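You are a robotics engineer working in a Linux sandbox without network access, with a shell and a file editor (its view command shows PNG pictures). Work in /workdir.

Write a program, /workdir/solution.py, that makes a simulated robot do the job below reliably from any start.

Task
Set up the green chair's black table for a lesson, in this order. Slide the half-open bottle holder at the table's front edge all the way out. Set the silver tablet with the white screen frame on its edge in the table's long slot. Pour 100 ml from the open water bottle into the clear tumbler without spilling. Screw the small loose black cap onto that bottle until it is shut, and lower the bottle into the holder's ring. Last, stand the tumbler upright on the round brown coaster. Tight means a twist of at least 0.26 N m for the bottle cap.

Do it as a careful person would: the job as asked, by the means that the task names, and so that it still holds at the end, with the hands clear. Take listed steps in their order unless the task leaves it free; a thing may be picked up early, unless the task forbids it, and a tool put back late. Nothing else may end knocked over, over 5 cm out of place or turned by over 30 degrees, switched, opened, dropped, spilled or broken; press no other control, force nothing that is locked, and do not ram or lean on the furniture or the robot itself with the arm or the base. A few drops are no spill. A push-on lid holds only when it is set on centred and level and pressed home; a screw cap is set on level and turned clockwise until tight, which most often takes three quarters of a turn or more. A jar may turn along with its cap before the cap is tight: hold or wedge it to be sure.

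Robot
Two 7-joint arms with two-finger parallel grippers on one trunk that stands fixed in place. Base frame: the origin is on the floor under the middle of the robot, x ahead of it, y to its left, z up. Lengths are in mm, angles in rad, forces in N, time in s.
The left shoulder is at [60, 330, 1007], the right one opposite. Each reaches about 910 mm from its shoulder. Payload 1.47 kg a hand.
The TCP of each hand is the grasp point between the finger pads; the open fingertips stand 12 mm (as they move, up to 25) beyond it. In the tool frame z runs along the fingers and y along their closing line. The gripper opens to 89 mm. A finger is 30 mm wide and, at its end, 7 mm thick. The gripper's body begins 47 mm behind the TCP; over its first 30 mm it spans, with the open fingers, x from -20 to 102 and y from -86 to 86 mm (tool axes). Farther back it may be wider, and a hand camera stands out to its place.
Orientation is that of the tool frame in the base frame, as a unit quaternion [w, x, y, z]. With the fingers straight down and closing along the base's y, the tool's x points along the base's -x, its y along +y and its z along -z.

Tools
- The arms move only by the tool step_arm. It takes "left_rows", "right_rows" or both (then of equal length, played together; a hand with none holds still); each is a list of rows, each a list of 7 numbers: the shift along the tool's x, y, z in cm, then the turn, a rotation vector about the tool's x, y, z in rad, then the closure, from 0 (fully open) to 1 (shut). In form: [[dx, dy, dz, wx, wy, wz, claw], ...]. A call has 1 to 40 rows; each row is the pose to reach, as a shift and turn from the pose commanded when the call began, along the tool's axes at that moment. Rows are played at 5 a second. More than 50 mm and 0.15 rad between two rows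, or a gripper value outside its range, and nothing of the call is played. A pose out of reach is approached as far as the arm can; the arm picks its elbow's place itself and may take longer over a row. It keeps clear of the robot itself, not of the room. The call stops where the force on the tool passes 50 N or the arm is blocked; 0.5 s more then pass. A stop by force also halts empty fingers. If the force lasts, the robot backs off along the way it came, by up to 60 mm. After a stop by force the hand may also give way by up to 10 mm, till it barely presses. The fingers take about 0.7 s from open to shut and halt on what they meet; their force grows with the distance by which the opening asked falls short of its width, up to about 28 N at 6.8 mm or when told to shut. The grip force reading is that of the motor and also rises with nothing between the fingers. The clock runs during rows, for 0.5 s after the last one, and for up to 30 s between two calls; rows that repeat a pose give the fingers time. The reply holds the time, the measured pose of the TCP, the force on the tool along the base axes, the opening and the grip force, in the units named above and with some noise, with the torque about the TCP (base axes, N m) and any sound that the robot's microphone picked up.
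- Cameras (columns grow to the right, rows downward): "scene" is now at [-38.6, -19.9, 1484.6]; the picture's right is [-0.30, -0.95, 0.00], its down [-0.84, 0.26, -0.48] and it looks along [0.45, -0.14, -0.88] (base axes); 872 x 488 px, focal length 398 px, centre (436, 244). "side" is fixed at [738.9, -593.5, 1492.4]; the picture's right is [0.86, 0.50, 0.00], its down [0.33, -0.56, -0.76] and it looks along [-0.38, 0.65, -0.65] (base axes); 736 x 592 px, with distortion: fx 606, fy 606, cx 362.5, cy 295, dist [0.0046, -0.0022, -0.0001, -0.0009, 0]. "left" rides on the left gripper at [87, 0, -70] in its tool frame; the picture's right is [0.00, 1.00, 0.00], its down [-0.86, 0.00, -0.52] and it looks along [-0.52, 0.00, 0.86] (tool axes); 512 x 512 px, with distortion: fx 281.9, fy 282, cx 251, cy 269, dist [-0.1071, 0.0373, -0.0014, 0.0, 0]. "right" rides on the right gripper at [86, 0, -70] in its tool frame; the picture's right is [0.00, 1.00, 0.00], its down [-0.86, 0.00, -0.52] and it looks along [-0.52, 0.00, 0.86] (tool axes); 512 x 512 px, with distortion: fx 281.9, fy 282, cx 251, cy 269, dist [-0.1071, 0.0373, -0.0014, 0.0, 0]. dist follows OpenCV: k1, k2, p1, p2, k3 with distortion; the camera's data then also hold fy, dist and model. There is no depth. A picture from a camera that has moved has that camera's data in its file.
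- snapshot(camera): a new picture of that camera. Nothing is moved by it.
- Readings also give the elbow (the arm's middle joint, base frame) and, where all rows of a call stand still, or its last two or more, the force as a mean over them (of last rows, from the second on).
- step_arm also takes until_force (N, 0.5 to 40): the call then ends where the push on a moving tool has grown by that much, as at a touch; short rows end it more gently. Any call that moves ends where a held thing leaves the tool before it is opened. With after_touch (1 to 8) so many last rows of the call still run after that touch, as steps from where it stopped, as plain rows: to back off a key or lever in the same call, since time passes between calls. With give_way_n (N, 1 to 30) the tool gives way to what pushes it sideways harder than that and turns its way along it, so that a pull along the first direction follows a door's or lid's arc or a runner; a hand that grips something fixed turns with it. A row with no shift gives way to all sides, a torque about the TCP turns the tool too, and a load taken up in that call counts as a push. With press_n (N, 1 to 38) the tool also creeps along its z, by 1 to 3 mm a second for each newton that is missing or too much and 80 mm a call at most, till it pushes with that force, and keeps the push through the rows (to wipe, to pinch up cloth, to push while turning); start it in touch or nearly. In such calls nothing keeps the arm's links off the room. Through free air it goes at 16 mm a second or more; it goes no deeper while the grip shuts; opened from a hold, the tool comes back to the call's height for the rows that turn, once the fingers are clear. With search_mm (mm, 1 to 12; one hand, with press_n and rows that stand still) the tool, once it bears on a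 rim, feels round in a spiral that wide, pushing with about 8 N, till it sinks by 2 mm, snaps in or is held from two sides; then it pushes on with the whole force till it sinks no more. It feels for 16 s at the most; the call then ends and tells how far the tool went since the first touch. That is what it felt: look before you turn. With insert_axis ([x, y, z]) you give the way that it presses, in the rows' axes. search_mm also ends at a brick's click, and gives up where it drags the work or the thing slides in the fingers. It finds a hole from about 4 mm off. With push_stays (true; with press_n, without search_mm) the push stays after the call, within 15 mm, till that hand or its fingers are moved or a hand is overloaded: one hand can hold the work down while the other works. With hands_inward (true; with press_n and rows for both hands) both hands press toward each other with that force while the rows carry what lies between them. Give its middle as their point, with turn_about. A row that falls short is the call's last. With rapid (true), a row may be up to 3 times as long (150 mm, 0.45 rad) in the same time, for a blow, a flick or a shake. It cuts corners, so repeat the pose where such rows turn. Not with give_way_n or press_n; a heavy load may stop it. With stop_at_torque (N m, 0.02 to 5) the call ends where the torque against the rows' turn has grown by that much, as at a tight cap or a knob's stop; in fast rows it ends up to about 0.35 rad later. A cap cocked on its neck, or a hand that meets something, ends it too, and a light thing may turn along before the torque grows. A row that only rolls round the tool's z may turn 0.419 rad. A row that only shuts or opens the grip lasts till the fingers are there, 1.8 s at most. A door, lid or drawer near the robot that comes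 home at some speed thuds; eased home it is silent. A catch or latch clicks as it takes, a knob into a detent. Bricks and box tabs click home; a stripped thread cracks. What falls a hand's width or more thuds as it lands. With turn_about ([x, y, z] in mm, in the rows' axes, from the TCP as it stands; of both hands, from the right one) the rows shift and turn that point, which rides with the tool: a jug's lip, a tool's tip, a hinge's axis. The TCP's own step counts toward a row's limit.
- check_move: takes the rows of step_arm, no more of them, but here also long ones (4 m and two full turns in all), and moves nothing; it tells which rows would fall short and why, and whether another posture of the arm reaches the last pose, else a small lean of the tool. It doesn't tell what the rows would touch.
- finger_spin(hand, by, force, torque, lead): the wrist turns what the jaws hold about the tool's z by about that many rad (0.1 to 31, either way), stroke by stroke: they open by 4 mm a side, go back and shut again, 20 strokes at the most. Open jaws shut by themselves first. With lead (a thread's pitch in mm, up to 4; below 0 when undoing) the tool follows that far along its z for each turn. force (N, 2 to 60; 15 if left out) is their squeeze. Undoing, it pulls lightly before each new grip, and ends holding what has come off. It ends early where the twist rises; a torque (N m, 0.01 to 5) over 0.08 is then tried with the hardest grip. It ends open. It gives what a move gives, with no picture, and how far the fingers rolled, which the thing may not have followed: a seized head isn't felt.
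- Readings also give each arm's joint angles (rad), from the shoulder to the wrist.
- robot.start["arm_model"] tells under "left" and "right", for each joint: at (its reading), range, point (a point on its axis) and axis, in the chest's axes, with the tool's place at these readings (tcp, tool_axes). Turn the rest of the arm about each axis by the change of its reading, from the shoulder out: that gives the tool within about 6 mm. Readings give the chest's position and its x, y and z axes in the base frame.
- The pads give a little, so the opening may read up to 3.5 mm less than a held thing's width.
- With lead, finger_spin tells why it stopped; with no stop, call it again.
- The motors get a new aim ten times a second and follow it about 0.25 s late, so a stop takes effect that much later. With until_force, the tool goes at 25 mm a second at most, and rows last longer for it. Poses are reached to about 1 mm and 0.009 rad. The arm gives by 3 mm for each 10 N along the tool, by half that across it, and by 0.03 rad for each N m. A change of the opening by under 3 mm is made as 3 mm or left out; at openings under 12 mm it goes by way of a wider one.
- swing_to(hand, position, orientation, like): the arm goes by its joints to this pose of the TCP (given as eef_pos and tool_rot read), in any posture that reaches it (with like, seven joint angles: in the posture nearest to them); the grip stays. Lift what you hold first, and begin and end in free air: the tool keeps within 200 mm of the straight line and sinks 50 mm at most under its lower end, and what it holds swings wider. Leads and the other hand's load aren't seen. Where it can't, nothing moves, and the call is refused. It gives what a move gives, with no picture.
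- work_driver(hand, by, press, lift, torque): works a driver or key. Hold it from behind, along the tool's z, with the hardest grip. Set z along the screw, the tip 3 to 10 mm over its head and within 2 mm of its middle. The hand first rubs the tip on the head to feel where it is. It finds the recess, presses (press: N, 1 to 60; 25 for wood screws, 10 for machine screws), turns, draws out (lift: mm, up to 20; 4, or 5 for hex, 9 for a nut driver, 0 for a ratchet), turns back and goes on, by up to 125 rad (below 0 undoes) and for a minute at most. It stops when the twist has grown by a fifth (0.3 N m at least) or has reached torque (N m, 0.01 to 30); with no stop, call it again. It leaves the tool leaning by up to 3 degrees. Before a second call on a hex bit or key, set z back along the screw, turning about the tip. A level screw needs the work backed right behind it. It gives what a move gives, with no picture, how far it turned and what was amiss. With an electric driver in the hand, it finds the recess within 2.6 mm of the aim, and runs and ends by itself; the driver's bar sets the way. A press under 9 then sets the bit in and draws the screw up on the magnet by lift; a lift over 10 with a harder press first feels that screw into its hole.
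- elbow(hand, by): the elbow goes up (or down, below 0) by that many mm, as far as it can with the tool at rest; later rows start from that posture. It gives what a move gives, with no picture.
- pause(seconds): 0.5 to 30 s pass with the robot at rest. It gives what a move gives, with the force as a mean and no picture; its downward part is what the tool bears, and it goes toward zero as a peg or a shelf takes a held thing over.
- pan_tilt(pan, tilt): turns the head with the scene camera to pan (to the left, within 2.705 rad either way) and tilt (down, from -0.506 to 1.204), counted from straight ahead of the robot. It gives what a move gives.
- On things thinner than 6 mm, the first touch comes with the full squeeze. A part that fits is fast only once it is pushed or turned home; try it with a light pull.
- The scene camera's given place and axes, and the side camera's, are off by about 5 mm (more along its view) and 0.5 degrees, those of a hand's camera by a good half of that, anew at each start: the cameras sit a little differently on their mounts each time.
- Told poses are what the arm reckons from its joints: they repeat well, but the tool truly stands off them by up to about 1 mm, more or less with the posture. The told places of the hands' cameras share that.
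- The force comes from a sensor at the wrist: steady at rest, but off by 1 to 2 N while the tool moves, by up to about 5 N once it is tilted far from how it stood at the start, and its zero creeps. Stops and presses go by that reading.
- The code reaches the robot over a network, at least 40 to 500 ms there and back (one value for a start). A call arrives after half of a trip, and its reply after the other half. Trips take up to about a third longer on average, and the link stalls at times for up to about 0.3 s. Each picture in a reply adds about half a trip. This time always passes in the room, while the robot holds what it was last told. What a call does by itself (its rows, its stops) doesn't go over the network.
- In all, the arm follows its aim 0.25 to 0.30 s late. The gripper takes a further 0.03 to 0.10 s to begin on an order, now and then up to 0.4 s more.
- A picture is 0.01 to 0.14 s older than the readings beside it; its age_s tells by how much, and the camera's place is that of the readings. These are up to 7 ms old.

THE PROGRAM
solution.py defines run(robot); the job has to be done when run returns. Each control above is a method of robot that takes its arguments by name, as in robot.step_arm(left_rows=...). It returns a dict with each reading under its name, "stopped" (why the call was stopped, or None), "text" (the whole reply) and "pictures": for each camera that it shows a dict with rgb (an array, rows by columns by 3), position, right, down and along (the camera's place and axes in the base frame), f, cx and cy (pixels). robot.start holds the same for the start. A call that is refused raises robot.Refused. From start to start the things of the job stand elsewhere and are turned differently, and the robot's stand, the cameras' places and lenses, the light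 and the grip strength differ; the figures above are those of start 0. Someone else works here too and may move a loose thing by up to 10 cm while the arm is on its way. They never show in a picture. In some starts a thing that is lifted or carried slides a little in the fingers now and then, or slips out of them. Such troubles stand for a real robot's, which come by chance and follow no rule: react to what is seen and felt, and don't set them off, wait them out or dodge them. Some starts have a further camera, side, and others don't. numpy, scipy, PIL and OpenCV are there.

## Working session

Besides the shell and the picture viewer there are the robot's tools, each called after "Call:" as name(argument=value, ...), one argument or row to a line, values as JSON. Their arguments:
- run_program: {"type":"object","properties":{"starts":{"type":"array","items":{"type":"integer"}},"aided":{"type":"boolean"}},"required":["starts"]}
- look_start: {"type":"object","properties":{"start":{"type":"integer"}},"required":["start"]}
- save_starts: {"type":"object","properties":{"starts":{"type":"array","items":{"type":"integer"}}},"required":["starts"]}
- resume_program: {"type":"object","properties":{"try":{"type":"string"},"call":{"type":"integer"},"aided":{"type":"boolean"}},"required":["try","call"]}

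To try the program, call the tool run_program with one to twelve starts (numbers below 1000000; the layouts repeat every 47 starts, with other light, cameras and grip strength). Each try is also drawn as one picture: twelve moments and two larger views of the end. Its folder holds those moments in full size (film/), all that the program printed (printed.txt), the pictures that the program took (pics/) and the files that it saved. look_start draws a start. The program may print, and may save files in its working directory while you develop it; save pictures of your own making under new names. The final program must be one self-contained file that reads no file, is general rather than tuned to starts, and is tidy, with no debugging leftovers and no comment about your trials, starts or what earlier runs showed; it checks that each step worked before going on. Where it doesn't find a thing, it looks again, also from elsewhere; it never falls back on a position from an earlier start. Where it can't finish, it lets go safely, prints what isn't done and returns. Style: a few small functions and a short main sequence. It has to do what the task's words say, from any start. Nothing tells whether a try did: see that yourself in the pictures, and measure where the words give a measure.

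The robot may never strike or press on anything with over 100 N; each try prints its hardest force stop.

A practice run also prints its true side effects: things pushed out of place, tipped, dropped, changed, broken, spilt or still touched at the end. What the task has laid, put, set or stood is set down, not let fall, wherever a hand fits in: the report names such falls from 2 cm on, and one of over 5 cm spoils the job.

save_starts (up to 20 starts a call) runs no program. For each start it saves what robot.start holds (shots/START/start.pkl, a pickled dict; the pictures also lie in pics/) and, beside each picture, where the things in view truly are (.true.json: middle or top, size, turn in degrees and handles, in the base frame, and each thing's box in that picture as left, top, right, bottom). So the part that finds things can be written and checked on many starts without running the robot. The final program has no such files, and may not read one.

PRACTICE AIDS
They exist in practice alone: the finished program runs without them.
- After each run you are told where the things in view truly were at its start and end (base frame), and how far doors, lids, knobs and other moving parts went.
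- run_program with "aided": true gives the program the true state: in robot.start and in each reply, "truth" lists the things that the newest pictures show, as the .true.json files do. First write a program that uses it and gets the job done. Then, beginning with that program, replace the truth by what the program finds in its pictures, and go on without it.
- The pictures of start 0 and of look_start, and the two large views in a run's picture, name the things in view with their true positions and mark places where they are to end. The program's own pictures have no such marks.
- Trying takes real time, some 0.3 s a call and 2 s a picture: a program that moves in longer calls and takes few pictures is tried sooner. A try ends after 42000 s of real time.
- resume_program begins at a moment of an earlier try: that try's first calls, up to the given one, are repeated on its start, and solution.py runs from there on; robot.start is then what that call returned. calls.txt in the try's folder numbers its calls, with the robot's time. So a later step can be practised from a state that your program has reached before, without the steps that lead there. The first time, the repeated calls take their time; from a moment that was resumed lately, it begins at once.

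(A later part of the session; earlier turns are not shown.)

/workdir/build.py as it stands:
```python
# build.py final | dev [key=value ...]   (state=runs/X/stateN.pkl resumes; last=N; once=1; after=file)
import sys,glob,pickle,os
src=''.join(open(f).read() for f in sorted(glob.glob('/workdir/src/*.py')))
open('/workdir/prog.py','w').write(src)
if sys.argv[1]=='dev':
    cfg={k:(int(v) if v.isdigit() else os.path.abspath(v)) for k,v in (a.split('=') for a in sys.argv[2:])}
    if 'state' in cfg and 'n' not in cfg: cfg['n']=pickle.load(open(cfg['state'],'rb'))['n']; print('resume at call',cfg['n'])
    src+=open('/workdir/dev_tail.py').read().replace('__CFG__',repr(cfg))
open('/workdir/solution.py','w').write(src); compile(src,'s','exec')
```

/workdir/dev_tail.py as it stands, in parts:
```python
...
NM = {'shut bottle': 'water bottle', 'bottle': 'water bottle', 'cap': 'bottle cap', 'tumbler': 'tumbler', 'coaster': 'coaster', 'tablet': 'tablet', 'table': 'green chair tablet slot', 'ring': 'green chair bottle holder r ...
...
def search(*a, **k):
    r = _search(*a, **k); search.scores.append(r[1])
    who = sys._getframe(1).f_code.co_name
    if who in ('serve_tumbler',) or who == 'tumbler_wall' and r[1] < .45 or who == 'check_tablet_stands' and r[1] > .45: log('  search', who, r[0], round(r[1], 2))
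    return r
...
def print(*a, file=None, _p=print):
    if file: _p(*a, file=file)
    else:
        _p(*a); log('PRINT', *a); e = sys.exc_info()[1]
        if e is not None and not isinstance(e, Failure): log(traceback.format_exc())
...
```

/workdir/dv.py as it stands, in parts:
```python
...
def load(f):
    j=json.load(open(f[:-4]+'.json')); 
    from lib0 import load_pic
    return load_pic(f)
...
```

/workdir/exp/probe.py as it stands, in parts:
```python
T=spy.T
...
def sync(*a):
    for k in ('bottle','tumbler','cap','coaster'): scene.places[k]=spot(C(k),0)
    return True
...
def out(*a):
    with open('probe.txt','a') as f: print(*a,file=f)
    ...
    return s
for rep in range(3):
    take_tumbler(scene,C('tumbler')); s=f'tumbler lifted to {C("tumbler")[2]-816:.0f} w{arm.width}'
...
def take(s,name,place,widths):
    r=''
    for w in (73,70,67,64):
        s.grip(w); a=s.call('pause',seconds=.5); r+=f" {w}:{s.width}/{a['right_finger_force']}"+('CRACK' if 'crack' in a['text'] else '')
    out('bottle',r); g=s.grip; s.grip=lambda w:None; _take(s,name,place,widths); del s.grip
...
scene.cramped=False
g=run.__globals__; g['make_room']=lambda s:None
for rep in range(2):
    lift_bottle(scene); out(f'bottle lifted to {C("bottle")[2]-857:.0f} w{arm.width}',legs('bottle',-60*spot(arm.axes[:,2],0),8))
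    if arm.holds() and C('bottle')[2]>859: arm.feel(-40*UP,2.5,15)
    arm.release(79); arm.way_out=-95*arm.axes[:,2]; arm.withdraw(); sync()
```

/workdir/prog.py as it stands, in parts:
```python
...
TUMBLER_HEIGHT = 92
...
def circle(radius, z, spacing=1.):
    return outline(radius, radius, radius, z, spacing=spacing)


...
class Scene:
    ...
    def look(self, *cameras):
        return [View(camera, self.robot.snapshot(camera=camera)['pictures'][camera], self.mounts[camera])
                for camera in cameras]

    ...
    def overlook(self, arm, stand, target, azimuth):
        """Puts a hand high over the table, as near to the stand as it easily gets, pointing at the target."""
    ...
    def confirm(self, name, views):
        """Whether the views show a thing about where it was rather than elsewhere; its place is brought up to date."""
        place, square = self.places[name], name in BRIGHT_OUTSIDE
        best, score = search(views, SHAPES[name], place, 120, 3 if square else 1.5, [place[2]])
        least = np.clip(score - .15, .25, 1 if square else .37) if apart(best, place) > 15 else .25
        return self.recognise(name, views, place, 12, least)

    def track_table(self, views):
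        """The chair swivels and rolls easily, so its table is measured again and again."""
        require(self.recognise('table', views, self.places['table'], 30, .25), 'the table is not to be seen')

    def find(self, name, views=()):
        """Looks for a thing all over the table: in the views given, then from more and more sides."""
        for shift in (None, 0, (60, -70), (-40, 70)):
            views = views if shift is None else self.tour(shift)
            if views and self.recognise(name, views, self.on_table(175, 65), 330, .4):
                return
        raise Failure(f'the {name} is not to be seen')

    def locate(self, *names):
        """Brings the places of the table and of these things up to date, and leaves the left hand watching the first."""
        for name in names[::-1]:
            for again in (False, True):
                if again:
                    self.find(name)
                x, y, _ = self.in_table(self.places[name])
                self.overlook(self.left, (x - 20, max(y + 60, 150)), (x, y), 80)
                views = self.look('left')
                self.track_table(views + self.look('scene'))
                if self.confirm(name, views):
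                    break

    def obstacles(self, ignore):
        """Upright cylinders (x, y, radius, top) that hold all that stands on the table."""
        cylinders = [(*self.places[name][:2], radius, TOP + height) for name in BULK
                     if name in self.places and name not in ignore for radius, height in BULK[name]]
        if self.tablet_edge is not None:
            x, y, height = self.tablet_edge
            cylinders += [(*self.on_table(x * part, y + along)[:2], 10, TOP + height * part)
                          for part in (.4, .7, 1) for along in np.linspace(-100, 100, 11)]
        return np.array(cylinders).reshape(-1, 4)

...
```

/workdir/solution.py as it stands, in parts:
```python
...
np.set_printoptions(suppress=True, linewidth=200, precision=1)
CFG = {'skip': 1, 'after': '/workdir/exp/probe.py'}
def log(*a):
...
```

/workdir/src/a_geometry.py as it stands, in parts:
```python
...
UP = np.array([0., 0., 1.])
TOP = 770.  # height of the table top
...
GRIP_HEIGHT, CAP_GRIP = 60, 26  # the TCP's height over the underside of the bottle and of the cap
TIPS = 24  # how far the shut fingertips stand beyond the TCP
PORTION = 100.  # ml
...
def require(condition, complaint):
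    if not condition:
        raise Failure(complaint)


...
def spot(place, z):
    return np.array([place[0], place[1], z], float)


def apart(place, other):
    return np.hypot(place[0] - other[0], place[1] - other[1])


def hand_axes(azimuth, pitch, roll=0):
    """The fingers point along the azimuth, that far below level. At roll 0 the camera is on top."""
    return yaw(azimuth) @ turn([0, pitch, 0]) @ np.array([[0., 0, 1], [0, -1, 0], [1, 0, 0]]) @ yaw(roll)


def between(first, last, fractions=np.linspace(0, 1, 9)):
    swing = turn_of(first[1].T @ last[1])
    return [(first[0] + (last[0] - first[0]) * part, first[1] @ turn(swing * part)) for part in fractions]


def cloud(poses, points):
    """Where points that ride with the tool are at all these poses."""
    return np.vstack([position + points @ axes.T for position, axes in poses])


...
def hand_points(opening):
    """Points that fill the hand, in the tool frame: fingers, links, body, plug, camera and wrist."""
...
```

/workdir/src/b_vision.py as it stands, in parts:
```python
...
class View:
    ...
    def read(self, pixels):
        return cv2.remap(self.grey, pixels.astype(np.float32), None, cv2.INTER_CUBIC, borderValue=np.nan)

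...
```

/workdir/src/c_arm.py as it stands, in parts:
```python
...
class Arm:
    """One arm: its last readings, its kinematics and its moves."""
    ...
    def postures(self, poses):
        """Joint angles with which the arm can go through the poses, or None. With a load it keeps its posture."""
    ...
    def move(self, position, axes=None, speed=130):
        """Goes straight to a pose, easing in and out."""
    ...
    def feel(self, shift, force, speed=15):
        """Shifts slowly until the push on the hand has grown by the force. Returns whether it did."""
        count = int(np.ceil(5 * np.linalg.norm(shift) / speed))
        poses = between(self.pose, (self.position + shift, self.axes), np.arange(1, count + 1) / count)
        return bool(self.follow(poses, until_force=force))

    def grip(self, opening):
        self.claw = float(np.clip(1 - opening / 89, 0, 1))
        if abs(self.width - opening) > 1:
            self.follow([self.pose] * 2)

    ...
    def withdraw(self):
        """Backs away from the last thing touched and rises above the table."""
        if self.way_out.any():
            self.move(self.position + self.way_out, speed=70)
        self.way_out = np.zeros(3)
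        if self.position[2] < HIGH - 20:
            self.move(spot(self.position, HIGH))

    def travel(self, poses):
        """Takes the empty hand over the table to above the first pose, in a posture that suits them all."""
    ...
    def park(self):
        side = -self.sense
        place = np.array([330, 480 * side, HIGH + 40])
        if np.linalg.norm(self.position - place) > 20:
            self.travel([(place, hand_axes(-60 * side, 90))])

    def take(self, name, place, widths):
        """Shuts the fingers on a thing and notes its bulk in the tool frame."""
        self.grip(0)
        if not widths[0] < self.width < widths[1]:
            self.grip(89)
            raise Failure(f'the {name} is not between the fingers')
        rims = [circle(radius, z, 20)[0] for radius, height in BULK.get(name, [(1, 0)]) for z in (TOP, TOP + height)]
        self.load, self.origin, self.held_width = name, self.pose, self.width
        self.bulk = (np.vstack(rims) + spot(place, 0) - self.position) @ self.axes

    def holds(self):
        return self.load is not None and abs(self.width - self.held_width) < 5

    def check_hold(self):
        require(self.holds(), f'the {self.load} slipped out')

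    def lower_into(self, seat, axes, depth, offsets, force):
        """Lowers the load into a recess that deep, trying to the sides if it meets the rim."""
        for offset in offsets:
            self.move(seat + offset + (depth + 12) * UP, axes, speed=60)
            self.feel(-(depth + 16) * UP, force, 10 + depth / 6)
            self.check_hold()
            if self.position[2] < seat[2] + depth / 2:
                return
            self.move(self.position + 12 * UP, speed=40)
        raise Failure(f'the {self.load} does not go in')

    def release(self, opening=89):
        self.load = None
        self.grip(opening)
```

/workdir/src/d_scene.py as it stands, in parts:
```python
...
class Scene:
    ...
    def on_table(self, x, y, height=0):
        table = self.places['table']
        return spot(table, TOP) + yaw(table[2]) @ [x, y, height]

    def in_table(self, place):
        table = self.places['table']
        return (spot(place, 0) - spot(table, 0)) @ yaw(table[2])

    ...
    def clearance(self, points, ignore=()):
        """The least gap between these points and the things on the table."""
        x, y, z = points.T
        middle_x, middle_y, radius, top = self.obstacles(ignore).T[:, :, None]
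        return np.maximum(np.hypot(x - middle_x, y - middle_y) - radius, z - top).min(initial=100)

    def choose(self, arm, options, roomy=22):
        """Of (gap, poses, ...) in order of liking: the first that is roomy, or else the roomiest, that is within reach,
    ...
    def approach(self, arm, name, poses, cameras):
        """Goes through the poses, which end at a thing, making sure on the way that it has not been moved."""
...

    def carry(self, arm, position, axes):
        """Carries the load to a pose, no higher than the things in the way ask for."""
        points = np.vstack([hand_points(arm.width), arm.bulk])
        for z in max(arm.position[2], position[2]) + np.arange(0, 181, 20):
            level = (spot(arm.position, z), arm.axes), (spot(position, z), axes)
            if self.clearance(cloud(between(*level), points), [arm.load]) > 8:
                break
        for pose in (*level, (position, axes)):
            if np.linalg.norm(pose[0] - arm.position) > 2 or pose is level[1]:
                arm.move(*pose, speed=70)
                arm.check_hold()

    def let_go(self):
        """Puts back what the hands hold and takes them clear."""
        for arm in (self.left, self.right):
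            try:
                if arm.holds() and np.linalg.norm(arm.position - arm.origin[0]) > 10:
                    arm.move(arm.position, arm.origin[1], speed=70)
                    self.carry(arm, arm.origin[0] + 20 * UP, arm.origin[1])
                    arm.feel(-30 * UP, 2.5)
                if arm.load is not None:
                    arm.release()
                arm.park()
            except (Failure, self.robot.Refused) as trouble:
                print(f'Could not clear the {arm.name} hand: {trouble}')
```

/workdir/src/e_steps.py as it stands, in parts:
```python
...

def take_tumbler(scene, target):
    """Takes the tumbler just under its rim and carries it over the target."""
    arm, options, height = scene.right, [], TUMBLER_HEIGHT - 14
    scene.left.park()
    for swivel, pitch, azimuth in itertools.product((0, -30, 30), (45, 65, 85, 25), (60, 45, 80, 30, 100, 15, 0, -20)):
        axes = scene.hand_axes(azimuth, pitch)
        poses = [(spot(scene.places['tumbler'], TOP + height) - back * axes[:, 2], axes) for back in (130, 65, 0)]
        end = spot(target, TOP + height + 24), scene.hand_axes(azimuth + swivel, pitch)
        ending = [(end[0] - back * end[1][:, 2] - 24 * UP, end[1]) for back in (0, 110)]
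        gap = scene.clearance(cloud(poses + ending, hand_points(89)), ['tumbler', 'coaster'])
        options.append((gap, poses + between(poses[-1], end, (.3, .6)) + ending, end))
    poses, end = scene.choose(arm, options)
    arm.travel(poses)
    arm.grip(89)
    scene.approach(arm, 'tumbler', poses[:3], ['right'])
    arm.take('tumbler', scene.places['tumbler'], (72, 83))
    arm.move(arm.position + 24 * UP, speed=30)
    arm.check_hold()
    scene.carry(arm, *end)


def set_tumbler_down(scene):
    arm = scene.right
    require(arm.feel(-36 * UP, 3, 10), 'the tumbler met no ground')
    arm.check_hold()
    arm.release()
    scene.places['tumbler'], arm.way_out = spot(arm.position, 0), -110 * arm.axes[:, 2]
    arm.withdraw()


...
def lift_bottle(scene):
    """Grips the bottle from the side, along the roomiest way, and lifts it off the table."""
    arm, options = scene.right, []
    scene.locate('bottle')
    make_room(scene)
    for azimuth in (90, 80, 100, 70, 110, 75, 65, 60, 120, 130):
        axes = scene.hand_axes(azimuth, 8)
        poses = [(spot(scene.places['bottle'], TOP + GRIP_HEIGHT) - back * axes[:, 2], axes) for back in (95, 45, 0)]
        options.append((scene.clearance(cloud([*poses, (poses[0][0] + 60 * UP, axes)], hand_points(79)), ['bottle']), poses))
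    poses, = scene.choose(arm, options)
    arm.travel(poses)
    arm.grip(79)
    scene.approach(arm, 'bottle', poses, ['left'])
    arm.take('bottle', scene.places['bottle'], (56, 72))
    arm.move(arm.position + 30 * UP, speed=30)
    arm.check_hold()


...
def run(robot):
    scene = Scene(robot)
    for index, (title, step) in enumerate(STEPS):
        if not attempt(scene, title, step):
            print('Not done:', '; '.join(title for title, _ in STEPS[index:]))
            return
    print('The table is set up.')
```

```bash
cd /workdir && cat > ed.py <<'E'
A,B,C,D,Es=['/workdir/src/'+x for x in ('a_geometry.py','b_vision.py','c_arm.py','d_scene.py','e_steps.py')]
def sub(f,a,b,n=1):
    s=open(f).read(); assert s.count(a)>=1,(f,a); assert n!=1 or s.count(a)==1,(f,a,s.count(a)); open(f,'w').write(s.replace(a,b))
def span(f,a,b,new):
    s=open(f).read(); i=s.index(a); j=s.index(b,i) if b else len(s); open(f,'w').write(s[:i]+new+s[j:])
E
python - <<'E'
from ed import *
sub(A,"TIPS = 24 ","BOTTLE_SQUEEZE = 59  # the opening to ask for on the bottle's thin wall, which a full grip would crack\nTIPS = 24 ")
sub(C,'''    def take(self, name, place, widths):
        """Shuts the fingers on a thing and notes its bulk in the tool frame."""
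        self.grip(0)
''','''    def take(self, name, place, widths, opening=0):
        """Shuts the fingers on a thing and notes its bulk in the tool frame."""
        self.grip(opening)
''')
sub(C,"return self.load is not None and abs(self.width - self.held_width) < 5","return self.load is not None and abs(self.width - self.held_width) < 5 and self.width > 89 * (1 - self.claw) + 1.5")
sub(C,"    def lower_into(self",'''    def bear(self, pose):
        """Moves the load in short legs, making sure after each that its weight still hangs on the hand."""
        legs = int(np.linalg.norm(pose[0] - self.position) / 40) + 1
        for leg in between(self.pose, pose, np.arange(1, legs + 1) / legs):
            weight = -self.force[2]
            self.move(*leg, speed=80)
            self.check_hold()
            require(-self.force[2] > weight - 1.6, f'the {self.load} has slid down')

    def lower_into(self''')
span(D,"    def carry(self",None,'''    def carry(self, arm, position, axes):
        """Carries the load to a pose: low, and round the things in the way rather than over them."""
        def gap(poses):
            return self.clearance(cloud(poses, np.vstack([hand_points(arm.width), arm.bulk])), [arm.load])

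        least = min(8, gap([arm.pose, (position, axes)]) - 2)
        across = np.cross(UP, position - arm.position) / (apart(position, arm.position) + 1e-6)
        for rise, aside in itertools.product(range(0, 201, 20), (0, 40, -40, 80, -80, 130, -130)):
            z = max(arm.position[2], position[2]) + rise
            first, (middle, turned), last = between((spot(arm.position, z), arm.axes), (spot(position, z), axes), (0, .5, 1))
            detour = middle + aside * across, turned
            way, (x, y, _) = between(first, detour) + between(detour, last), self.in_table(detour[0])
            if gap(way) > least and (not aside or 40 < x < 335 and -165 < y < 295 and arm.postures(way[::3])):
                break
        for pose in (first, detour, last, (position, axes)):
            if np.linalg.norm(pose[0] - arm.position) > 2 or pose is last:
                arm.bear(pose)

    def put_back(self, arm):
        """Opens the hand; a load that rests on nothing is first taken back to where it came from."""
        if arm.holds() and not arm.feel(-6 * UP, 2.5, 8):
            arm.move(arm.position + 6 * UP, arm.origin[1], speed=70)
            self.carry(arm, arm.origin[0] + 24 * UP, arm.origin[1])
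            arm.feel(-34 * UP, 2.5)
        if arm.load in self.places:
            self.places[arm.load] = self.places[arm.load] + spot(arm.position - arm.origin[0], 0)
        arm.release()
        arm.way_out = -60 * arm.axes[:, 2]

    def let_go(self):
        """Empties both hands and takes them clear."""
        for arm in (self.left, self.right):
            for action in (self.put_back, self.put_back, Arm.park):
                try:
                    if arm.load is not None or action is Arm.park:
                        action(arm)
                except (Failure, self.robot.Refused) as trouble:
                    print(f'Could not clear the {arm.name} hand: {trouble}.')

''')
span(Es,"def take_tumbler","def set_tumbler_down",'''def take_tumbler(scene, target):
    """Takes the tumbler from the side, or where there is no room for that by its rim, and carries it over the target."""
    arm, options = scene.right, []
    scene.left.park()
    for (pitch, height), swivel, azimuth in itertools.product(((8, 58), (25, 73), (45, 76), (65, 76), (85, 76)), (0, -30, 30),
                                                              (60, 45, 80, 30, 100, 15, 0, -20)):
        axes = scene.hand_axes(azimuth, pitch)
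        poses = [(spot(scene.places['tumbler'], TOP + height) - back * axes[:, 2], axes) for back in (120, 60, 1)]
        end = poses[-1][0] + spot(target - scene.places['tumbler'], 24), scene.hand_axes(azimuth + swivel, pitch)
        ending = [(end[0] - back * end[1][:, 2] - 24 * UP, end[1]) for back in (0, 70)]
        gap = scene.clearance(cloud(poses + ending, hand_points(89)), ['tumbler', 'coaster'])
        options.append((gap, poses + between(poses[-1], end, (.3, .6)) + ending, end))
    poses, end = scene.choose(arm, options, 15)
    arm.travel(poses)
    arm.grip(89)
    scene.approach(arm, 'tumbler', poses[:3], ['right'])
    arm.take('tumbler', scene.places['tumbler'], (70, 83))
    arm.move(arm.position + 24 * UP, speed=30)
    arm.check_hold()
    scene.carry(arm, *end)


''')
sub(Es,"spot(arm.position, 0), -110 * arm.axes[:, 2]\n    arm.withdraw()","spot(arm.position, 0), -70 * arm.axes[:, 2]\n    arm.park()")
sub(Es,"arm.take('bottle', scene.places['bottle'], (56, 72))","arm.take('bottle', scene.places['bottle'], (BOTTLE_SQUEEZE + 1.5, 72), BOTTLE_SQUEEZE)",2)
s=open('exp/probe.py').read()
s=s[:s.index('for rep in range(3):')]+'''
g=run.__globals__
def guarded(f):
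    try: f()
    except Failure as e: out('  FAIL',str(e)[:150],'w',arm.width,[(k,C(k),T[NM[k]].get('tilt')) for k in (arm.load,) if k]); return True
def tum():
    take_tumbler(scene,home); s=f'tumbler pitch {-np.degrees(np.arcsin(arm.axes[2,2])):.0f} at {C("tumbler")[2]-816:.0f} w{arm.width}'
    arm.move(arm.position+16*UP,speed=40); s+=f' {C("tumbler")[2]-816:.0f}'
    out(s,legs('tumbler',np.array([-30,40.,0]),8))
def bot():
    lift_bottle(scene); s=f'bottle at {C("bottle")[2]-857:.0f} w{arm.width}'
    arm.move(arm.position+10*UP,speed=40); out(s+f' {C("bottle")[2]-857:.0f}',legs('bottle',-60*spot(arm.axes[:,2],0),8))
home=scene.on_table(310,250 if scene.in_table(C('tumbler'))[1]>150 or True else 0)
g['make_room']=lambda s:None
for rep in range(4):
  for f in (tum,bot):
    guarded(f)
    if arm.holds(): arm.feel(-50*UP,2.5,20)
    arm.release(); arm.way_out=-70*arm.axes[:,2]; arm.withdraw(); sync()
'''
open('exp/probe.py','w').write(s)
E
python build.py dev skip=1 after=exp/probe.py; sed -n '/^def set_tumbler_down/,/^def make_room/p;/^def serve_tumbler/,/^STEPS/p' src/e_steps.py
```

```text
def set_tumbler_down(scene):
    arm = scene.right
    require(arm.feel(-36 * UP, 3, 10), 'the tumbler met no ground')
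    arm.check_hold()
    arm.release()
    scene.places['tumbler'], arm.way_out = spot(arm.position, 0), -70 * arm.axes[:, 2]
    arm.park()


def make_room(scene):
def serve_tumbler(scene):
    """Stands the tumbler on the coaster."""
    arm = scene.right
    arm.park()
    scene.locate('tumbler', 'coaster')
    take_tumbler(scene, scene.places['coaster'])
    require(scene.confirm('coaster', scene.look('right', 'scene')), 'the coaster is no longer where it was')
    arm.move(spot(scene.places['coaster'], arm.position[2]), speed=30)
    set_tumbler_down(scene)
    rim = [circle(38.7, TOP + TUMBLER_HEIGHT + 5)]
    require(search(scene.look('right', 'scene'), rim, scene.places['coaster'], 12, 1)[1] > .2, 'the tumbler is not on the coaster')
    arm.park()


STEPS = [('find the things', survey), ('slide the holder out', slide_holder_out),
```

```bash
cd /workdir && grep -c REFUSED runs/0[23]*/log.txt | grep -v ":0"; python - <<'E'
from ed import *
span(D,"    def locate(self","    def obstacles(",'''    def watch(self, name):
        """A view of a thing's place from the left hand above it. The table's place is brought up to date."""
        x, y, _ = self.in_table(self.places[name])
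        self.overlook(self.left, (x - 20, max(y + 60, 150)), (x, y), 80)
        views = self.look('left')
        self.track_table(views + self.look('scene'))
        return views

    def locate(self, *names):
        """Brings the places of these things up to date, and leaves the left hand watching the first."""
        for name in names[::-1]:
            if not self.confirm(name, self.watch(name)):
                self.find(name)
                self.confirm(name, self.watch(name))

''')
span(Es,"    rim = [circle(38.7","STEPS = [",'''    views, rim = scene.watch('coaster'), [circle(38.7, TOP + TUMBLER_HEIGHT + 5)]
    scene.confirm('coaster', views)
    seen, score = search(views, rim, scene.places['coaster'], 20, 1)
    require(score > .2 and apart(seen, scene.places['coaster']) < 14, 'the tumbler is not on the coaster')
    scene.left.park()


''')
E
python build.py dev skip=1 after=exp/probe.py
```

```text
runs/032_start55/log.txt:2
runs/033_start156/log.txt:1
```

Call:
run_program(
  starts=[117,112,119,201,202,204,206,207],
  aided=true,
)

```text
start 117: the program ran to its end; ended at 351 s after 147 calls; force stops 0; side effects: chair holder was not taken as far as it goes; picture: runs/035_start117/film.png
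truly, at the start (base frame, mm): green chair bottle holder middle [401.0, 164.0, 759.0], slid to 60.0 (shut 0.0, open 102.0); tablet middle [551.0, -170.0, 776.0], turned -180.0 degrees; green chair tablet slot top [415.0, -85.0, 757.0], turned -89.0 degrees; water bottle middle [625.0, 6.0, 857.0], turned -121.0 degrees; tumbler middle [725.0, 193.0, 816.0], turned -31.0 degrees; green chair bottle holder ring top [376.0, 163.0, 710.0], turned -89.0 degrees; coaster middle [668.0, -118.0, 773.0], turned -107.0 degrees; bottle cap middle [570.0, 150.0, 777.0], turned -90.0 degrees; green chair holder stirrup middle [394.0, 164.0, 724.0], turned to -37.1 degrees (shut -90.0, open 0.0); green chair table middle [598.0, -21.0, 761.0], turned to -0.0 degrees (shut 0.0, open 268.0)
truly, at the end (base frame, mm): green chair bottle holder middle [401.0, 164.0, 759.0], slid to 60.1 (shut 0.0, open 102.0); tablet middle [551.0, -170.0, 776.0], turned -180.0 degrees; green chair tablet slot top [415.0, -85.0, 757.0], turned -88.0 degrees; water bottle middle [624.0, 2.0, 857.0], turned -118.0 degrees; tumbler middle [720.0, 173.0, 816.0], turned -28.0 degrees; green chair bottle holder ring top [376.0, 163.0, 710.0], turned -88.0 degrees; coaster middle [669.0, -118.0, 773.0], turned -107.0 degrees; green chair table middle [598.0, -21.0, 761.0], turned to -0.0 degrees (shut 0.0, open 268.0); bottle cap middle [570.0, 150.0, 777.0], turned -90.0 degrees; green chair holder stirrup middle [394.0, 164.0, 724.0], turned to -37.0 degrees (shut -90.0, open 0.0)
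truly, parts that move: green chair bottle holder slides from 0 (shut) to 102 (open) mm: 60 at the start, 60 to 60.1 on the way, 60.1 at the end; green chair holder stirrup turns from -90 (shut) to 0 (open) degrees: -37.1 at the start, -37.1 to -37 on the way, -37 at the end; green chair table turns from 0 (shut) to 268 (open) degrees: -0 at the start, -0 to -0 on the way, -0 at the end; green chair table bracket turns from 0 (shut) to -100 (open) degrees: 0 at the start, 0 to 0 on the way, 0 at the end

start 112: the program ran to its end; ended at 435 s after 166 calls; force stops 0; side effects: chair holder was not taken as far as it goes; picture: runs/035_start112/film.png
truly, at the start (base frame, mm): green chair bottle holder middle [351.0, 214.0, 759.0], slid to 60.0 (shut 0.0, open 102.0); tablet middle [501.0, -120.0, 776.0], turned -180.0 degrees; green chair tablet slot top [364.0, -35.0, 757.0], turned -89.0 degrees; water bottle middle [515.0, 110.0, 857.0], turned -103.0 degrees; tumbler middle [623.0, 227.0, 816.0], turned -167.0 degrees; green chair bottle holder ring top [326.0, 214.0, 710.0], turned -89.0 degrees; coaster middle [599.0, -50.0, 773.0], turned 5.0 degrees; bottle cap middle [520.0, 200.0, 777.0], turned -90.0 degrees; green chair holder stirrup middle [344.0, 214.0, 724.0], turned to -37.1 degrees (shut -90.0, open 0.0)
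truly, at the end (base frame, mm): green chair bottle holder middle [351.0, 214.0, 759.0], slid to 60.1 (shut 0.0, open 102.0); tablet middle [501.0, -120.0, 776.0], turned -180.0 degrees; green chair tablet slot top [364.0, -35.0, 757.0], turned -89.0 degrees; water bottle middle [518.0, 115.0, 857.0], turned -102.0 degrees; tumbler middle [668.0, 223.0, 816.0], turned 162.0 degrees; green chair bottle holder ring top [326.0, 214.0, 710.0], turned -89.0 degrees; coaster middle [599.0, -50.0, 773.0], turned 5.0 degrees; green chair table middle [548.0, 29.0, 761.0], turned to -0.0 degrees (shut 0.0, open 268.0); bottle cap middle [520.0, 200.0, 777.0], turned -90.0 degrees; green chair holder stirrup middle [344.0, 214.0, 724.0], turned to -37.0 degrees (shut -90.0, open 0.0)
truly, parts that move: green chair bottle holder slides from 0 (shut) to 102 (open) mm: 60 at the start, 60 to 60.1 on the way, 60.1 at the end; green chair holder stirrup turns from -90 (shut) to 0 (open) degrees: -37.1 at the start, -37.1 to -37 on the way, -37 at the end; green chair table turns from 0 (shut) to 268 (open) degrees: -0 at the start, -0 to -0 on the way, -0 at the end; green chair table bracket turns from 0 (shut) to -100 (open) degrees: 0 at the start, 0 to 0 on the way, 0 at the end

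start 119: the program ran to its end; ended at 385 s after 163 calls; force stops 0; side effects: chair holder was not taken as far as it goes; picture: runs/035_start119/film.png
truly, at the start (base frame, mm): green chair bottle holder middle [351.0, 164.0, 759.0], slid to 60.0 (shut 0.0, open 102.0); tablet middle [500.0, -170.0, 775.0], turned -179.0 degrees; green chair tablet slot top [364.0, -85.0, 757.0], turned -89.0 degrees; water bottle middle [524.0, 39.0, 857.0], turned -71.0 degrees; tumbler middle [643.0, -7.0, 816.0], turned 173.0 degrees; green chair bottle holder ring top [326.0, 164.0, 710.0], turned -89.0 degrees; coaster middle [648.0, -221.0, 773.0], turned -131.0 degrees; bottle cap middle [520.0, 150.0, 777.0], turned -90.0 degrees; green chair table middle [548.0, -21.0, 761.0], turned to -0.0 degrees (shut 0.0, open 268.0); green chair holder stirrup middle [344.0, 164.0, 724.0], turned to -37.1 degrees (shut -90.0, open 0.0)
truly, at the end (base frame, mm): green chair bottle holder middle [351.0, 164.0, 759.0], slid to 60.1 (shut 0.0, open 102.0); tablet middle [501.0, -170.0, 775.0], turned -179.0 degrees; green chair tablet slot top [365.0, -85.0, 757.0], turned -89.0 degrees; water bottle middle [526.0, -15.0, 857.0], turned -64.0 degrees; tumbler middle [668.0, 173.0, 816.0], turned 179.0 degrees; green chair bottle holder ring top [326.0, 164.0, 710.0], turned -89.0 degrees; coaster middle [648.0, -221.0, 773.0], turned -131.0 degrees; green chair table middle [548.0, -21.0, 761.0], turned to -0.0 degrees (shut 0.0, open 268.0); bottle cap middle [520.0, 150.0, 777.0], turned -90.0 degrees
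truly, parts that move: green chair bottle holder slides from 0 (shut) to 102 (open) mm: 60 at the start, 60 to 60.1 on the way, 60.1 at the end; green chair table turns from 0 (shut) to 268 (open) degrees: -0 at the start, -0 to -0 on the way, -0 at the end; green chair holder stirrup turns from -90 (shut) to 0 (open) degrees: -37.1 at the start, -37.1 to -37 on the way, -37 at the end

start 201: the program ran to its end; ended at 437 s after 170 calls; force stops 0; side effects: chair holder was not taken as far as it goes; picture: runs/035_start201/film.png
truly, at the start (base frame, mm): green chair bottle holder middle [301.0, 164.0, 759.0], slid to 60.0 (shut 0.0, open 102.0); tablet middle [450.0, -170.0, 775.0], turned -179.0 degrees; green chair tablet slot top [314.0, -85.0, 757.0], turned -89.0 degrees; water bottle middle [480.0, 49.0, 857.0], turned -122.0 degrees; tumbler middle [588.0, -5.0, 816.0], turned 176.0 degrees; green chair bottle holder ring top [276.0, 164.0, 710.0], turned -89.0 degrees; coaster middle [631.0, -219.0, 773.0], turned 4.0 degrees; bottle cap middle [470.0, 150.0, 777.0], turned -90.0 degrees; green chair table middle [498.0, -21.0, 761.0], turned to -0.0 degrees (shut 0.0, open 268.0); green chair holder stirrup middle [294.0, 164.0, 724.0], turned to -37.1 degrees (shut -90.0, open 0.0)
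truly, at the end (base frame, mm): green chair bottle holder middle [301.0, 164.0, 759.0], slid to 60.1 (shut 0.0, open 102.0); tablet middle [450.0, -170.0, 775.0], turned -179.0 degrees; green chair tablet slot top [314.0, -85.0, 757.0], turned -89.0 degrees; water bottle middle [480.0, 53.0, 857.0], turned -121.0 degrees; tumbler middle [617.0, 172.0, 816.0], turned -156.0 degrees; green chair bottle holder ring top [276.0, 164.0, 710.0], turned -89.0 degrees; coaster middle [631.0, -219.0, 773.0], turned 4.0 degrees; green chair table middle [498.0, -21.0, 761.0], turned to -0.0 degrees (shut 0.0, open 268.0); bottle cap middle [470.0, 150.0, 777.0], turned -90.0 degrees; green chair table bracket middle [597.0, 157.0, 741.0], turned to 0.0 degrees (shut 0.0, open -100.0); green chair holder stirrup middle [294.0, 164.0, 724.0], turned to -37.0 degrees (shut -90.0, open 0.0)
truly, parts that move: green chair bottle holder slides from 0 (shut) to 102 (open) mm: 60 at the start, 60 to 60.1 on the way, 60.1 at the end; green chair table turns from 0 (shut) to 268 (open) degrees: -0 at the start, -0 to -0 on the way, -0 at the end; green chair holder stirrup turns from -90 (shut) to 0 (open) degrees: -37.1 at the start, -37.1 to -37 on the way, -37 at the end; green chair table bracket turns from 0 (shut) to -100 (open) degrees: 0 at the start, 0 to 0 on the way, 0 at the end; green chair swing arm turns from 0 (shut) to -75 (open) degrees: 0 at the start, 0 to 0 on the way, -0 at the end

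start 202: the program ran to its end; ended at 419 s after 168 calls; force stops 0; side effects: chair holder was not taken as far as it goes; picture: runs/035_start202/film.png
truly, at the start (base frame, mm): green chair bottle holder middle [351.0, 164.0, 759.0], slid to 60.0 (shut 0.0, open 102.0); tablet middle [502.0, -170.0, 775.0], turned -180.0 degrees; green chair tablet slot top [365.0, -85.0, 757.0], turned -89.0 degrees; water bottle middle [529.0, 5.0, 857.0], turned -90.0 degrees; tumbler middle [645.0, 168.0, 816.0], turned -107.0 degrees; green chair bottle holder ring top [326.0, 164.0, 710.0], turned -89.0 degrees; coaster middle [644.0, -35.0, 773.0], turned -26.0 degrees; bottle cap middle [520.0, 150.0, 777.0], turned -90.0 degrees; green chair holder stirrup middle [344.0, 164.0, 724.0], turned to -37.1 degrees (shut -90.0, open 0.0); green chair table middle [548.0, -21.0, 761.0], turned to -0.0 degrees (shut 0.0, open 268.0)
truly, at the end (base frame, mm): green chair bottle holder middle [351.0, 164.0, 759.0], slid to 60.1 (shut 0.0, open 102.0); tablet middle [502.0, -170.0, 775.0], turned -180.0 degrees; green chair tablet slot top [365.0, -85.0, 757.0], turned -89.0 degrees; water bottle middle [544.0, -5.0, 857.0], turned -115.0 degrees; tumbler middle [670.0, 172.0, 816.0], turned -96.0 degrees; green chair bottle holder ring top [326.0, 164.0, 710.0], turned -89.0 degrees; coaster middle [644.0, -35.0, 773.0], turned -26.0 degrees; green chair table middle [548.0, -21.0, 761.0], turned to -0.0 degrees (shut 0.0, open 268.0); bottle cap middle [520.0, 150.0, 777.0], turned -90.0 degrees; green chair table bracket middle [647.0, 158.0, 741.0], turned to 0.0 degrees (shut 0.0, open -100.0)
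truly, parts that move: green chair bottle holder slides from 0 (shut) to 102 (open) mm: 60 at the start, 60 to 60.1 on the way, 60.1 at the end; green chair holder stirrup turns from -90 (shut) to 0 (open) degrees: -37.1 at the start, -37.1 to -37 on the way, -37 at the end; green chair table turns from 0 (shut) to 268 (open) degrees: -0 at the start, -0 to -0 on the way, -0 at the end; green chair table bracket turns from 0 (shut) to -100 (open) degrees: 0 at the start, 0 to 0 on the way, 0 at the end; green chair swing arm turns from 0 (shut) to -75 (open) degrees: 0 at the start, 0 to 0 on the way, 0 at the end

start 204: the program ran to its end; ended at 427 s after 170 calls; force stops 0; side effects: chair holder was not taken as far as it goes; picture: runs/035_start204/film.png
truly, at the start (base frame, mm): green chair bottle holder middle [301.0, 214.0, 759.0], slid to 60.0 (shut 0.0, open 102.0); tablet middle [449.0, -119.0, 776.0], turned -179.0 degrees; green chair tablet slot top [315.0, -35.0, 757.0], turned -89.0 degrees; water bottle middle [485.0, 66.0, 857.0], turned -165.0 degrees; tumbler middle [582.0, 69.0, 816.0], turned 0.0 degrees; green chair bottle holder ring top [276.0, 213.0, 710.0], turned -89.0 degrees; coaster middle [560.0, -108.0, 773.0], turned -39.0 degrees; bottle cap middle [470.0, 200.0, 777.0], turned -90.0 degrees; green chair table middle [498.0, 29.0, 761.0], turned to -0.0 degrees (shut 0.0, open 268.0); green chair holder stirrup middle [294.0, 214.0, 724.0], turned to -37.1 degrees (shut -90.0, open 0.0)
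truly, at the end (base frame, mm): green chair bottle holder middle [301.0, 214.0, 759.0], slid to 60.1 (shut 0.0, open 102.0); tablet middle [449.0, -119.0, 776.0], turned -179.0 degrees; green chair tablet slot top [315.0, -35.0, 757.0], turned -89.0 degrees; water bottle middle [489.0, 88.0, 857.0], turned -176.0 degrees; tumbler middle [617.0, 225.0, 816.0], turned -2.0 degrees; green chair bottle holder ring top [276.0, 213.0, 710.0], turned -89.0 degrees; coaster middle [560.0, -108.0, 773.0], turned -39.0 degrees; green chair table middle [498.0, 29.0, 761.0], turned to -0.0 degrees (shut 0.0, open 268.0); bottle cap middle [470.0, 200.0, 777.0], turned -90.0 degrees; green chair holder stirrup middle [294.0, 214.0, 724.0], turned to -37.0 degrees (shut -90.0, open 0.0)
truly, parts that move: green chair bottle holder slides from 0 (shut) to 102 (open) mm: 60 at the start, 60 to 60.1 on the way, 60.1 at the end; green chair table turns from 0 (shut) to 268 (open) degrees: -0 at the start, -0 to -0 on the way, -0 at the end; green chair holder stirrup turns from -90 (shut) to 0 (open) degrees: -37.1 at the start, -37.1 to -37 on the way, -37 at the end; green chair table bracket turns from 0 (shut) to -100 (open) degrees: 0 at the start, 0 to 0 on the way, 0 at the end; green chair swing arm turns from 0 (shut) to -75 (open) degrees: -0 at the start, -0 to -0 on the way, -0 at the end

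start 206: the program ran to its end; ended at 70 s after 28 calls; force stops 0; side effects: chair holder was not taken as far as it goes; picture: runs/035_start206/film.png
truly, at the start (base frame, mm): green chair bottle holder middle [351.0, 214.0, 759.0], slid to 60.0 (shut 0.0, open 102.0); tablet middle [501.0, -120.0, 776.0], turned -180.0 degrees; green chair tablet slot top [364.0, -35.0, 757.0], turned -89.0 degrees; water bottle middle [515.0, 110.0, 857.0], turned -103.0 degrees; tumbler middle [623.0, 227.0, 816.0], turned -167.0 degrees; green chair bottle holder ring top [326.0, 214.0, 710.0], turned -89.0 degrees; coaster middle [599.0, -50.0, 773.0], turned 5.0 degrees; bottle cap middle [520.0, 200.0, 777.0], turned -90.0 degrees; green chair holder stirrup middle [344.0, 214.0, 724.0], turned to -37.1 degrees (shut -90.0, open 0.0)
truly, at the end (base frame, mm): green chair bottle holder middle [351.0, 214.0, 759.0], slid to 60.0 (shut 0.0, open 102.0); tablet middle [501.0, -120.0, 776.0], turned -180.0 degrees; green chair tablet slot top [364.0, -35.0, 757.0], turned -89.0 degrees; water bottle middle [515.0, 110.0, 857.0], turned -103.0 degrees; tumbler middle [665.0, 222.0, 816.0], turned -167.0 degrees; green chair bottle holder ring top [326.0, 214.0, 710.0], turned -89.0 degrees; coaster middle [599.0, -50.0, 773.0], turned 5.0 degrees; bottle cap middle [520.0, 200.0, 777.0], turned -90.0 degrees; green chair table middle [548.0, 29.0, 761.0], turned to -0.0 degrees (shut 0.0, open 268.0); green chair holder stirrup middle [344.0, 214.0, 724.0], turned to -37.1 degrees (shut -90.0, open 0.0)
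truly, parts that move: green chair bottle holder slides from 0 (shut) to 102 (open) mm: 60 at the start, 60 to 60 on the way, 60 at the end; green chair holder stirrup turns from -90 (shut) to 0 (open) degrees: -37.1 at the start, -37.1 to -37.1 on the way, -37.1 at the end; green chair table turns from 0 (shut) to 268 (open) degrees: -0 at the start, -0 to -0 on the way, -0 at the end; green chair table bracket turns from 0 (shut) to -100 (open) degrees: 0 at the start, 0 to 0 on the way, 0 at the end
EXC <run_path>.Failure: the right arm fell short

start 207: the program ran to its end; ended at 392 s after 170 calls; force stops 0; side effects: chair holder was not taken as far as it goes; picture: runs/035_start207/film.png
truly, at the start (base frame, mm): green chair bottle holder middle [351.0, 114.0, 759.0], slid to 60.0 (shut 0.0, open 102.0); tablet middle [500.0, -220.0, 775.0], turned -179.0 degrees; green chair tablet slot top [364.0, -135.0, 757.0], turned -89.0 degrees; water bottle middle [531.0, -60.0, 857.0], turned 97.0 degrees; tumbler middle [686.0, -37.0, 816.0], turned 137.0 degrees; green chair bottle holder ring top [326.0, 114.0, 710.0], turned -89.0 degrees; coaster middle [692.0, -242.0, 773.0], turned -134.0 degrees; green chair table middle [548.0, -71.0, 761.0], turned to -0.0 degrees (shut 0.0, open 268.0); bottle cap middle [520.0, 100.0, 777.0], turned -90.0 degrees
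truly, at the end (base frame, mm): green chair bottle holder middle [351.0, 114.0, 759.0], slid to 60.1 (shut 0.0, open 102.0); tablet middle [500.0, -220.0, 775.0], turned -179.0 degrees; green chair tablet slot top [364.0, -135.0, 757.0], turned -89.0 degrees; water bottle middle [533.0, -54.0, 857.0], turned 94.0 degrees; tumbler middle [668.0, 122.0, 816.0], turned 138.0 degrees; green chair bottle holder ring top [326.0, 114.0, 710.0], turned -89.0 degrees; coaster middle [692.0, -242.0, 773.0], turned -134.0 degrees; green chair table middle [548.0, -71.0, 761.0], turned to -0.0 degrees (shut 0.0, open 268.0); bottle cap middle [520.0, 100.0, 777.0], turned -90.0 degrees; green chair table bracket middle [647.0, 107.0, 741.0], turned to 0.0 degrees (shut 0.0, open -100.0)
truly, parts that move: green chair bottle holder slides from 0 (shut) to 102 (open) mm: 60 at the start, 60 to 60.1 on the way, 60.1 at the end; green chair table turns from 0 (shut) to 268 (open) degrees: -0 at the start, -0 to -0 on the way, -0 at the end; green chair table bracket turns from 0 (shut) to -100 (open) degrees: 0 at the start, 0 to 0 on the way, 0 at the end; green chair holder stirrup turns from -90 (shut) to 0 (open) degrees: -37.1 at the start, -37.1 to -37 on the way, -37 at the end; green chair swing arm turns from 0 (shut) to -75 (open) degrees: 0 at the start, 0 to 0 on the way, -0 at the end
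```

```bash
cd /workdir; for d in runs/035*; do echo "== $d"; cat $d/probe.txt 2>/dev/null | sed 's/tumbler pitch/T/; s/bottle at/B/' | tr '\n' '|' | tr -s ' ' | cut -c1-1100; echo; done; grep -v "^  File\|^    " runs/035_start206/log.txt | tail -9 | cut -c1-200; grep -A1 REFUSED runs/032_start55/log.txt | cut -c1-160
```

```text
== runs/035_start112
T 45 at 22 w79.3 39 |B 30 w63.2 40 |T 45 at 23 w78.5 40 |B 30 w63.2 39 |T 45 at 23 w78.5 39 |B 29 w63.2 40 |T 45 at 24 w78.5 40 |B 30 w63.7 40 |

== runs/035_start117
T 25 at 23 w78.7 39 |B 29 w62.7 40 |T 25 at 24 w78.7 40 | FAIL the right arm was stopped: stopped in row 11 (right hand): the arm was blocked (hand on something outside); the commanded pose is now the measured one w 78.7 []|T 25 at 24 w78.7 40 |B 29 w62.7 40 |T 25 at 24 w78.4 40 |B 29 w62.7 39 [0: [ -2.4 -6.9 -37.4] tilt 19 w62.1 dF6.0 ]|

== runs/035_start119
T 25 at 23 w78.0 39 |B 30 w64.0 40 [0: [ -0.6 0.5 -41.9] tilt 0 w62.8 dF5.7 ]|T 8 at 23 w77.6 40 |B 30 w63.6 40 |T 8 at 24 w77.6 40 |B 30 w63.6 40 [6: [ 0.4 -2. -2.3] tilt 3 w63.2 dF0.4 ]|T 8 at 24 w77.2 41 |B 30 w63.2 39 |

== runs/035_start201
T 8 at 24 w77.5 40 |B 30 w64.9 40 |T 8 at 24 w76.2 41 |B 30 w64.9 39 |T 8 at 24 w76.2 39 |B 30 w64.9 40 |T 8 at 24 w76.2 39 [5: [ 1. -2.1 1.5] tilt 2 w75.5 dF0.2 ]|B 30 w64.9 40 |

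== runs/035_start202
T 8 at 24 w77.6 40 |B 29 w62.8 39 [4: [-0.5 -2.3 -1.2] tilt 3 w62.8 dF0.2 ]|T 8 at 23 w77.2 39 |B 29 w62.8 40 |T 8 at 23 w76.0 40 |B 30 w62.8 40 [5: [ 0.4 -2.6 -4.4] tilt 4 w62.8 dF-0.2 ]|T 8 at 25 w75.7 40 |B 29 w62.8 39 |

== runs/035_start204
T 25 at 24 w77.5 40 [4: [-1.2 2.5 -3.9] tilt 2 w77.5 dF-0.1 ]|B 30 w64.4 40 [3: [-0.5 -0.6 -2. ] tilt 0 w64.0 dF0.1 ]|T 8 at 24 w75.6 40 |B 30 w64.0 39 [5: [-0.4 -2.1 -3.3] tilt 1 w63.7 dF0.2 ]|T 8 at 25 w75.6 40 |B 4 w63.4 14 [4: [ 0.4 0. -2.7] tilt 13 w63.4 dF0.3 ]|T 8 at 6 w77.5 21 |B 30 w63.7 40 |

== runs/035_start206
T 65 at 24 w78.8 39 |

== runs/035_start207
T 8 at 23 w77.7 40 |B 29 w63.6 40 |T 8 at 24 w77.7 40 |B 30 w63.6 40 |T 8 at 24 w77.7 39 |B 30 w63.3 40 |T 8 at 23 w77.7 40 |B 30 w63.3 40 |

#24 62s <module>/feel r [664.8, 221.3, 846.7] F [0.2, 0.2, -1.9] w 78.8 q[ 0.7 1.2 0  0.6 0  0.9 -0.1] {'until_force': 2.5}  stopped in row 13 (right hand): 
#25 64s release/grip r [664.7, 221.3, 846.7] F [0.1, 0.0, 0.1] w 88.7 q[ 0.7 1.2 0  0.6 0  0.9 -0.1]   
#26 66s withdraw/move r [643.5, 199.7, 910.1] F [0.2, 0.5, 0.0] w 88.7 q[ 0.7 0.9 0  1  0  0.8 -0.1]   
#27 68s withdraw/move r [641.8, 197.5, 1031.3] F [0.3, 0.2, -0.1] w 88.7 q[ 0.7 1.1 0  0.4 -0  1.3 -0.1]   
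#28 70s withdraw/move r [641.5, 197.3, 1033.7] F [0.1, 0.5, -0.2] w 88.7 q[ 0.7 1.1 0  0.4 -0  1.3 -0.1]   
Traceback (most recent call last):
<run_path>.Failure: the right arm fell short

PRINT EXC <run_path>.Failure: the right arm fell short
#122 REFUSED swing_to it found no way there; nothing moved
#124 189s travel/move l [493.3, 82.7, 1081.6] F [-1.9, 12.2, 1.7] w 88.7 q[-0.1 -0.2 0.5 2  0.3 1  1.7]   
--
#127 REFUSED swing_to it found no way there; nothing moved
#129 196s travel/move r [562.2, -103.9, 1059.6] F [-0.2, 0.4, 0.6] w 88.4 q[-0.2 0.3 0.2 2  1.4 1.5 -2.2]   
```

```bash
cd /workdir
grep -B9 -A3 "blocked" runs/035_start117/log.txt | cut -c1-175; python - <<'E'
import pickle
C=pickle.load(open('runs/035_start117/pics.pkl','rb'))['calls']
print([c['stopped'] for c in C if c['stopped'] and 'changed' in c['stopped']][0])
E
grep -h "lift_bottle\|take/grip r" runs/033_start117/log.txt | cut -c1-150 | head
```

```text
  TRUE #63 tumbler moved [  1.   1. -40.] to [719. 174. 816.]
#63 154s <module>/feel r [718.0, 173.3, 844.2] F [0.4, 0.2, -2.4] w 78.7 q[ 0.8 1.1 -0.1 1 -1.5 0.6 1.9] {'until_force': 2.5}  stopped in row 12 (right hand): 
#64 155s release/grip r [718.1, 173.3, 844.3] F [0.6, -0.1, 0.2] w 89.0 q[ 0.8 1.1 -0.1 1 -1.5 0.6 1.9]   
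#65 157s withdraw/move r [653.8, 170.9, 874.1] F [0.4, -0.2, -0.1] w 89.0 q[ 0.9 0.9 -0.1 1.3 -1.6 0.7 2.1]   
#66 160s withdraw/move r [654.0, 171.5, 1059.8] F [0.2, -0.2, -0.4] w 89.0 q[ 0.9 0.6 -0  1.3 -1.3 0.7 1.6]   
  choose lift_bottle option 7/10 gap 26 (0.1s)
#66 REFUSED swing_to it found no way there; nothing moved
#68 166s travel/move r [581.3, -75.1, 1059.9] F [0.5, -0.1, 0.2] w 89.0 q[ 0.4 0.5 -0.4 2 -1.1 -1.3 0.7]   
#69 167s lift_bottle/grip r [581.5, -75.1, 1059.8] F [0.2, -0.2, 0.1] w 78.7 q[ 0.4 0.5 -0.4 2 -1.1 -1.3 0.7]   
#70 170s approach/move r [580.3, -75.5, 853.5] F [-0.1, -0.2, 0.1] w 78.7 q[ 0.3 1 -0.2 2 -1 -1.5 0.3]   stopped in row 11 (right hand): the arm was blocked (hand on something
#71 171s release/grip r [580.3, -75.6, 853.5] F [0.0, -0.4, -0.1] w 89.0 q[ 0.3 1 -0.2 2 -1 -1.5 0.3]   
#72 173s withdraw/move r [546.8, -136.9, 863.0] F [0.2, -0.1, 0.0] w 89.0 q[-0  0.9 -0.1 2.1 -1.2 -1.4 0.1]   
#73 175s withdraw/move r [546.4, -136.8, 1060.1] F [0.2, -0.4, -0.1] w 89.0 q[-0.1 0.3 -0.1 2.2 -1.3 -1.3 0.6]   
stopped in row 13 (right hand): the force on the tool changed by as much as was asked; the commanded pose now lies on the row's line, as far along as the tool got
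#81 124s take/grip r [556.0, -321.3, 775.9] F [0.4, -0.4, 0.0] w 7.7 q[-0.5 1.2 0  1.4 1  1.9 -1 ]   
  choose lift_bottle option 5/10 gap 13 (0.6s)
#101 155s lift_bottle/travel r [604.4, -87.0, 1059.7] F [0.0, -0.1, -0.1] w 89.0 q[ 0.7 0.3 -0.7 2  1.7 1.4 -2.2]   
#102 156s lift_bottle/grip r [604.3, -87.1, 1059.6] F [0.1, -0.3, 0.0] w 78.7 q[ 0.7 0.3 -0.7 2  1.7 1.4 -2.2]   
#109 164s take/grip r [625.5, 5.7, 830.4] F [-0.2, -0.8, 0.3] w 61.4 q[ 0.6 0.8 -0.4 1.8 2.1 1.4 -2.5]   
#110 166s lift_bottle/move r [625.7, 4.8, 860.5] F [0.2, 0.2, -3.0] w 61.4 q[ 0.6 0.8 -0.4 1.9 2.1 1.4 -2.5]   
#159 272s take/grip r [534.4, -11.2, 831.3] F [0.5, -0.7, 0.8] w 61.1 q[ 0.5 0.8 -0.4 1.8 1.7 1.7 -2.6]   
#227 446s take/grip r [727.1, 195.1, 848.6] F [-0.4, -1.3, 2.0] w 79.4 q[ 0.6 1.2 0  0.8 0.6 0.5 -0.9]   
#268 510s take/grip r [732.1, 201.7, 848.5] F [0.2, -0.3, 0.3] w 79.4 q[ 0.6 1.3 0  0.7 0.6 0.5 -0.9]   
```

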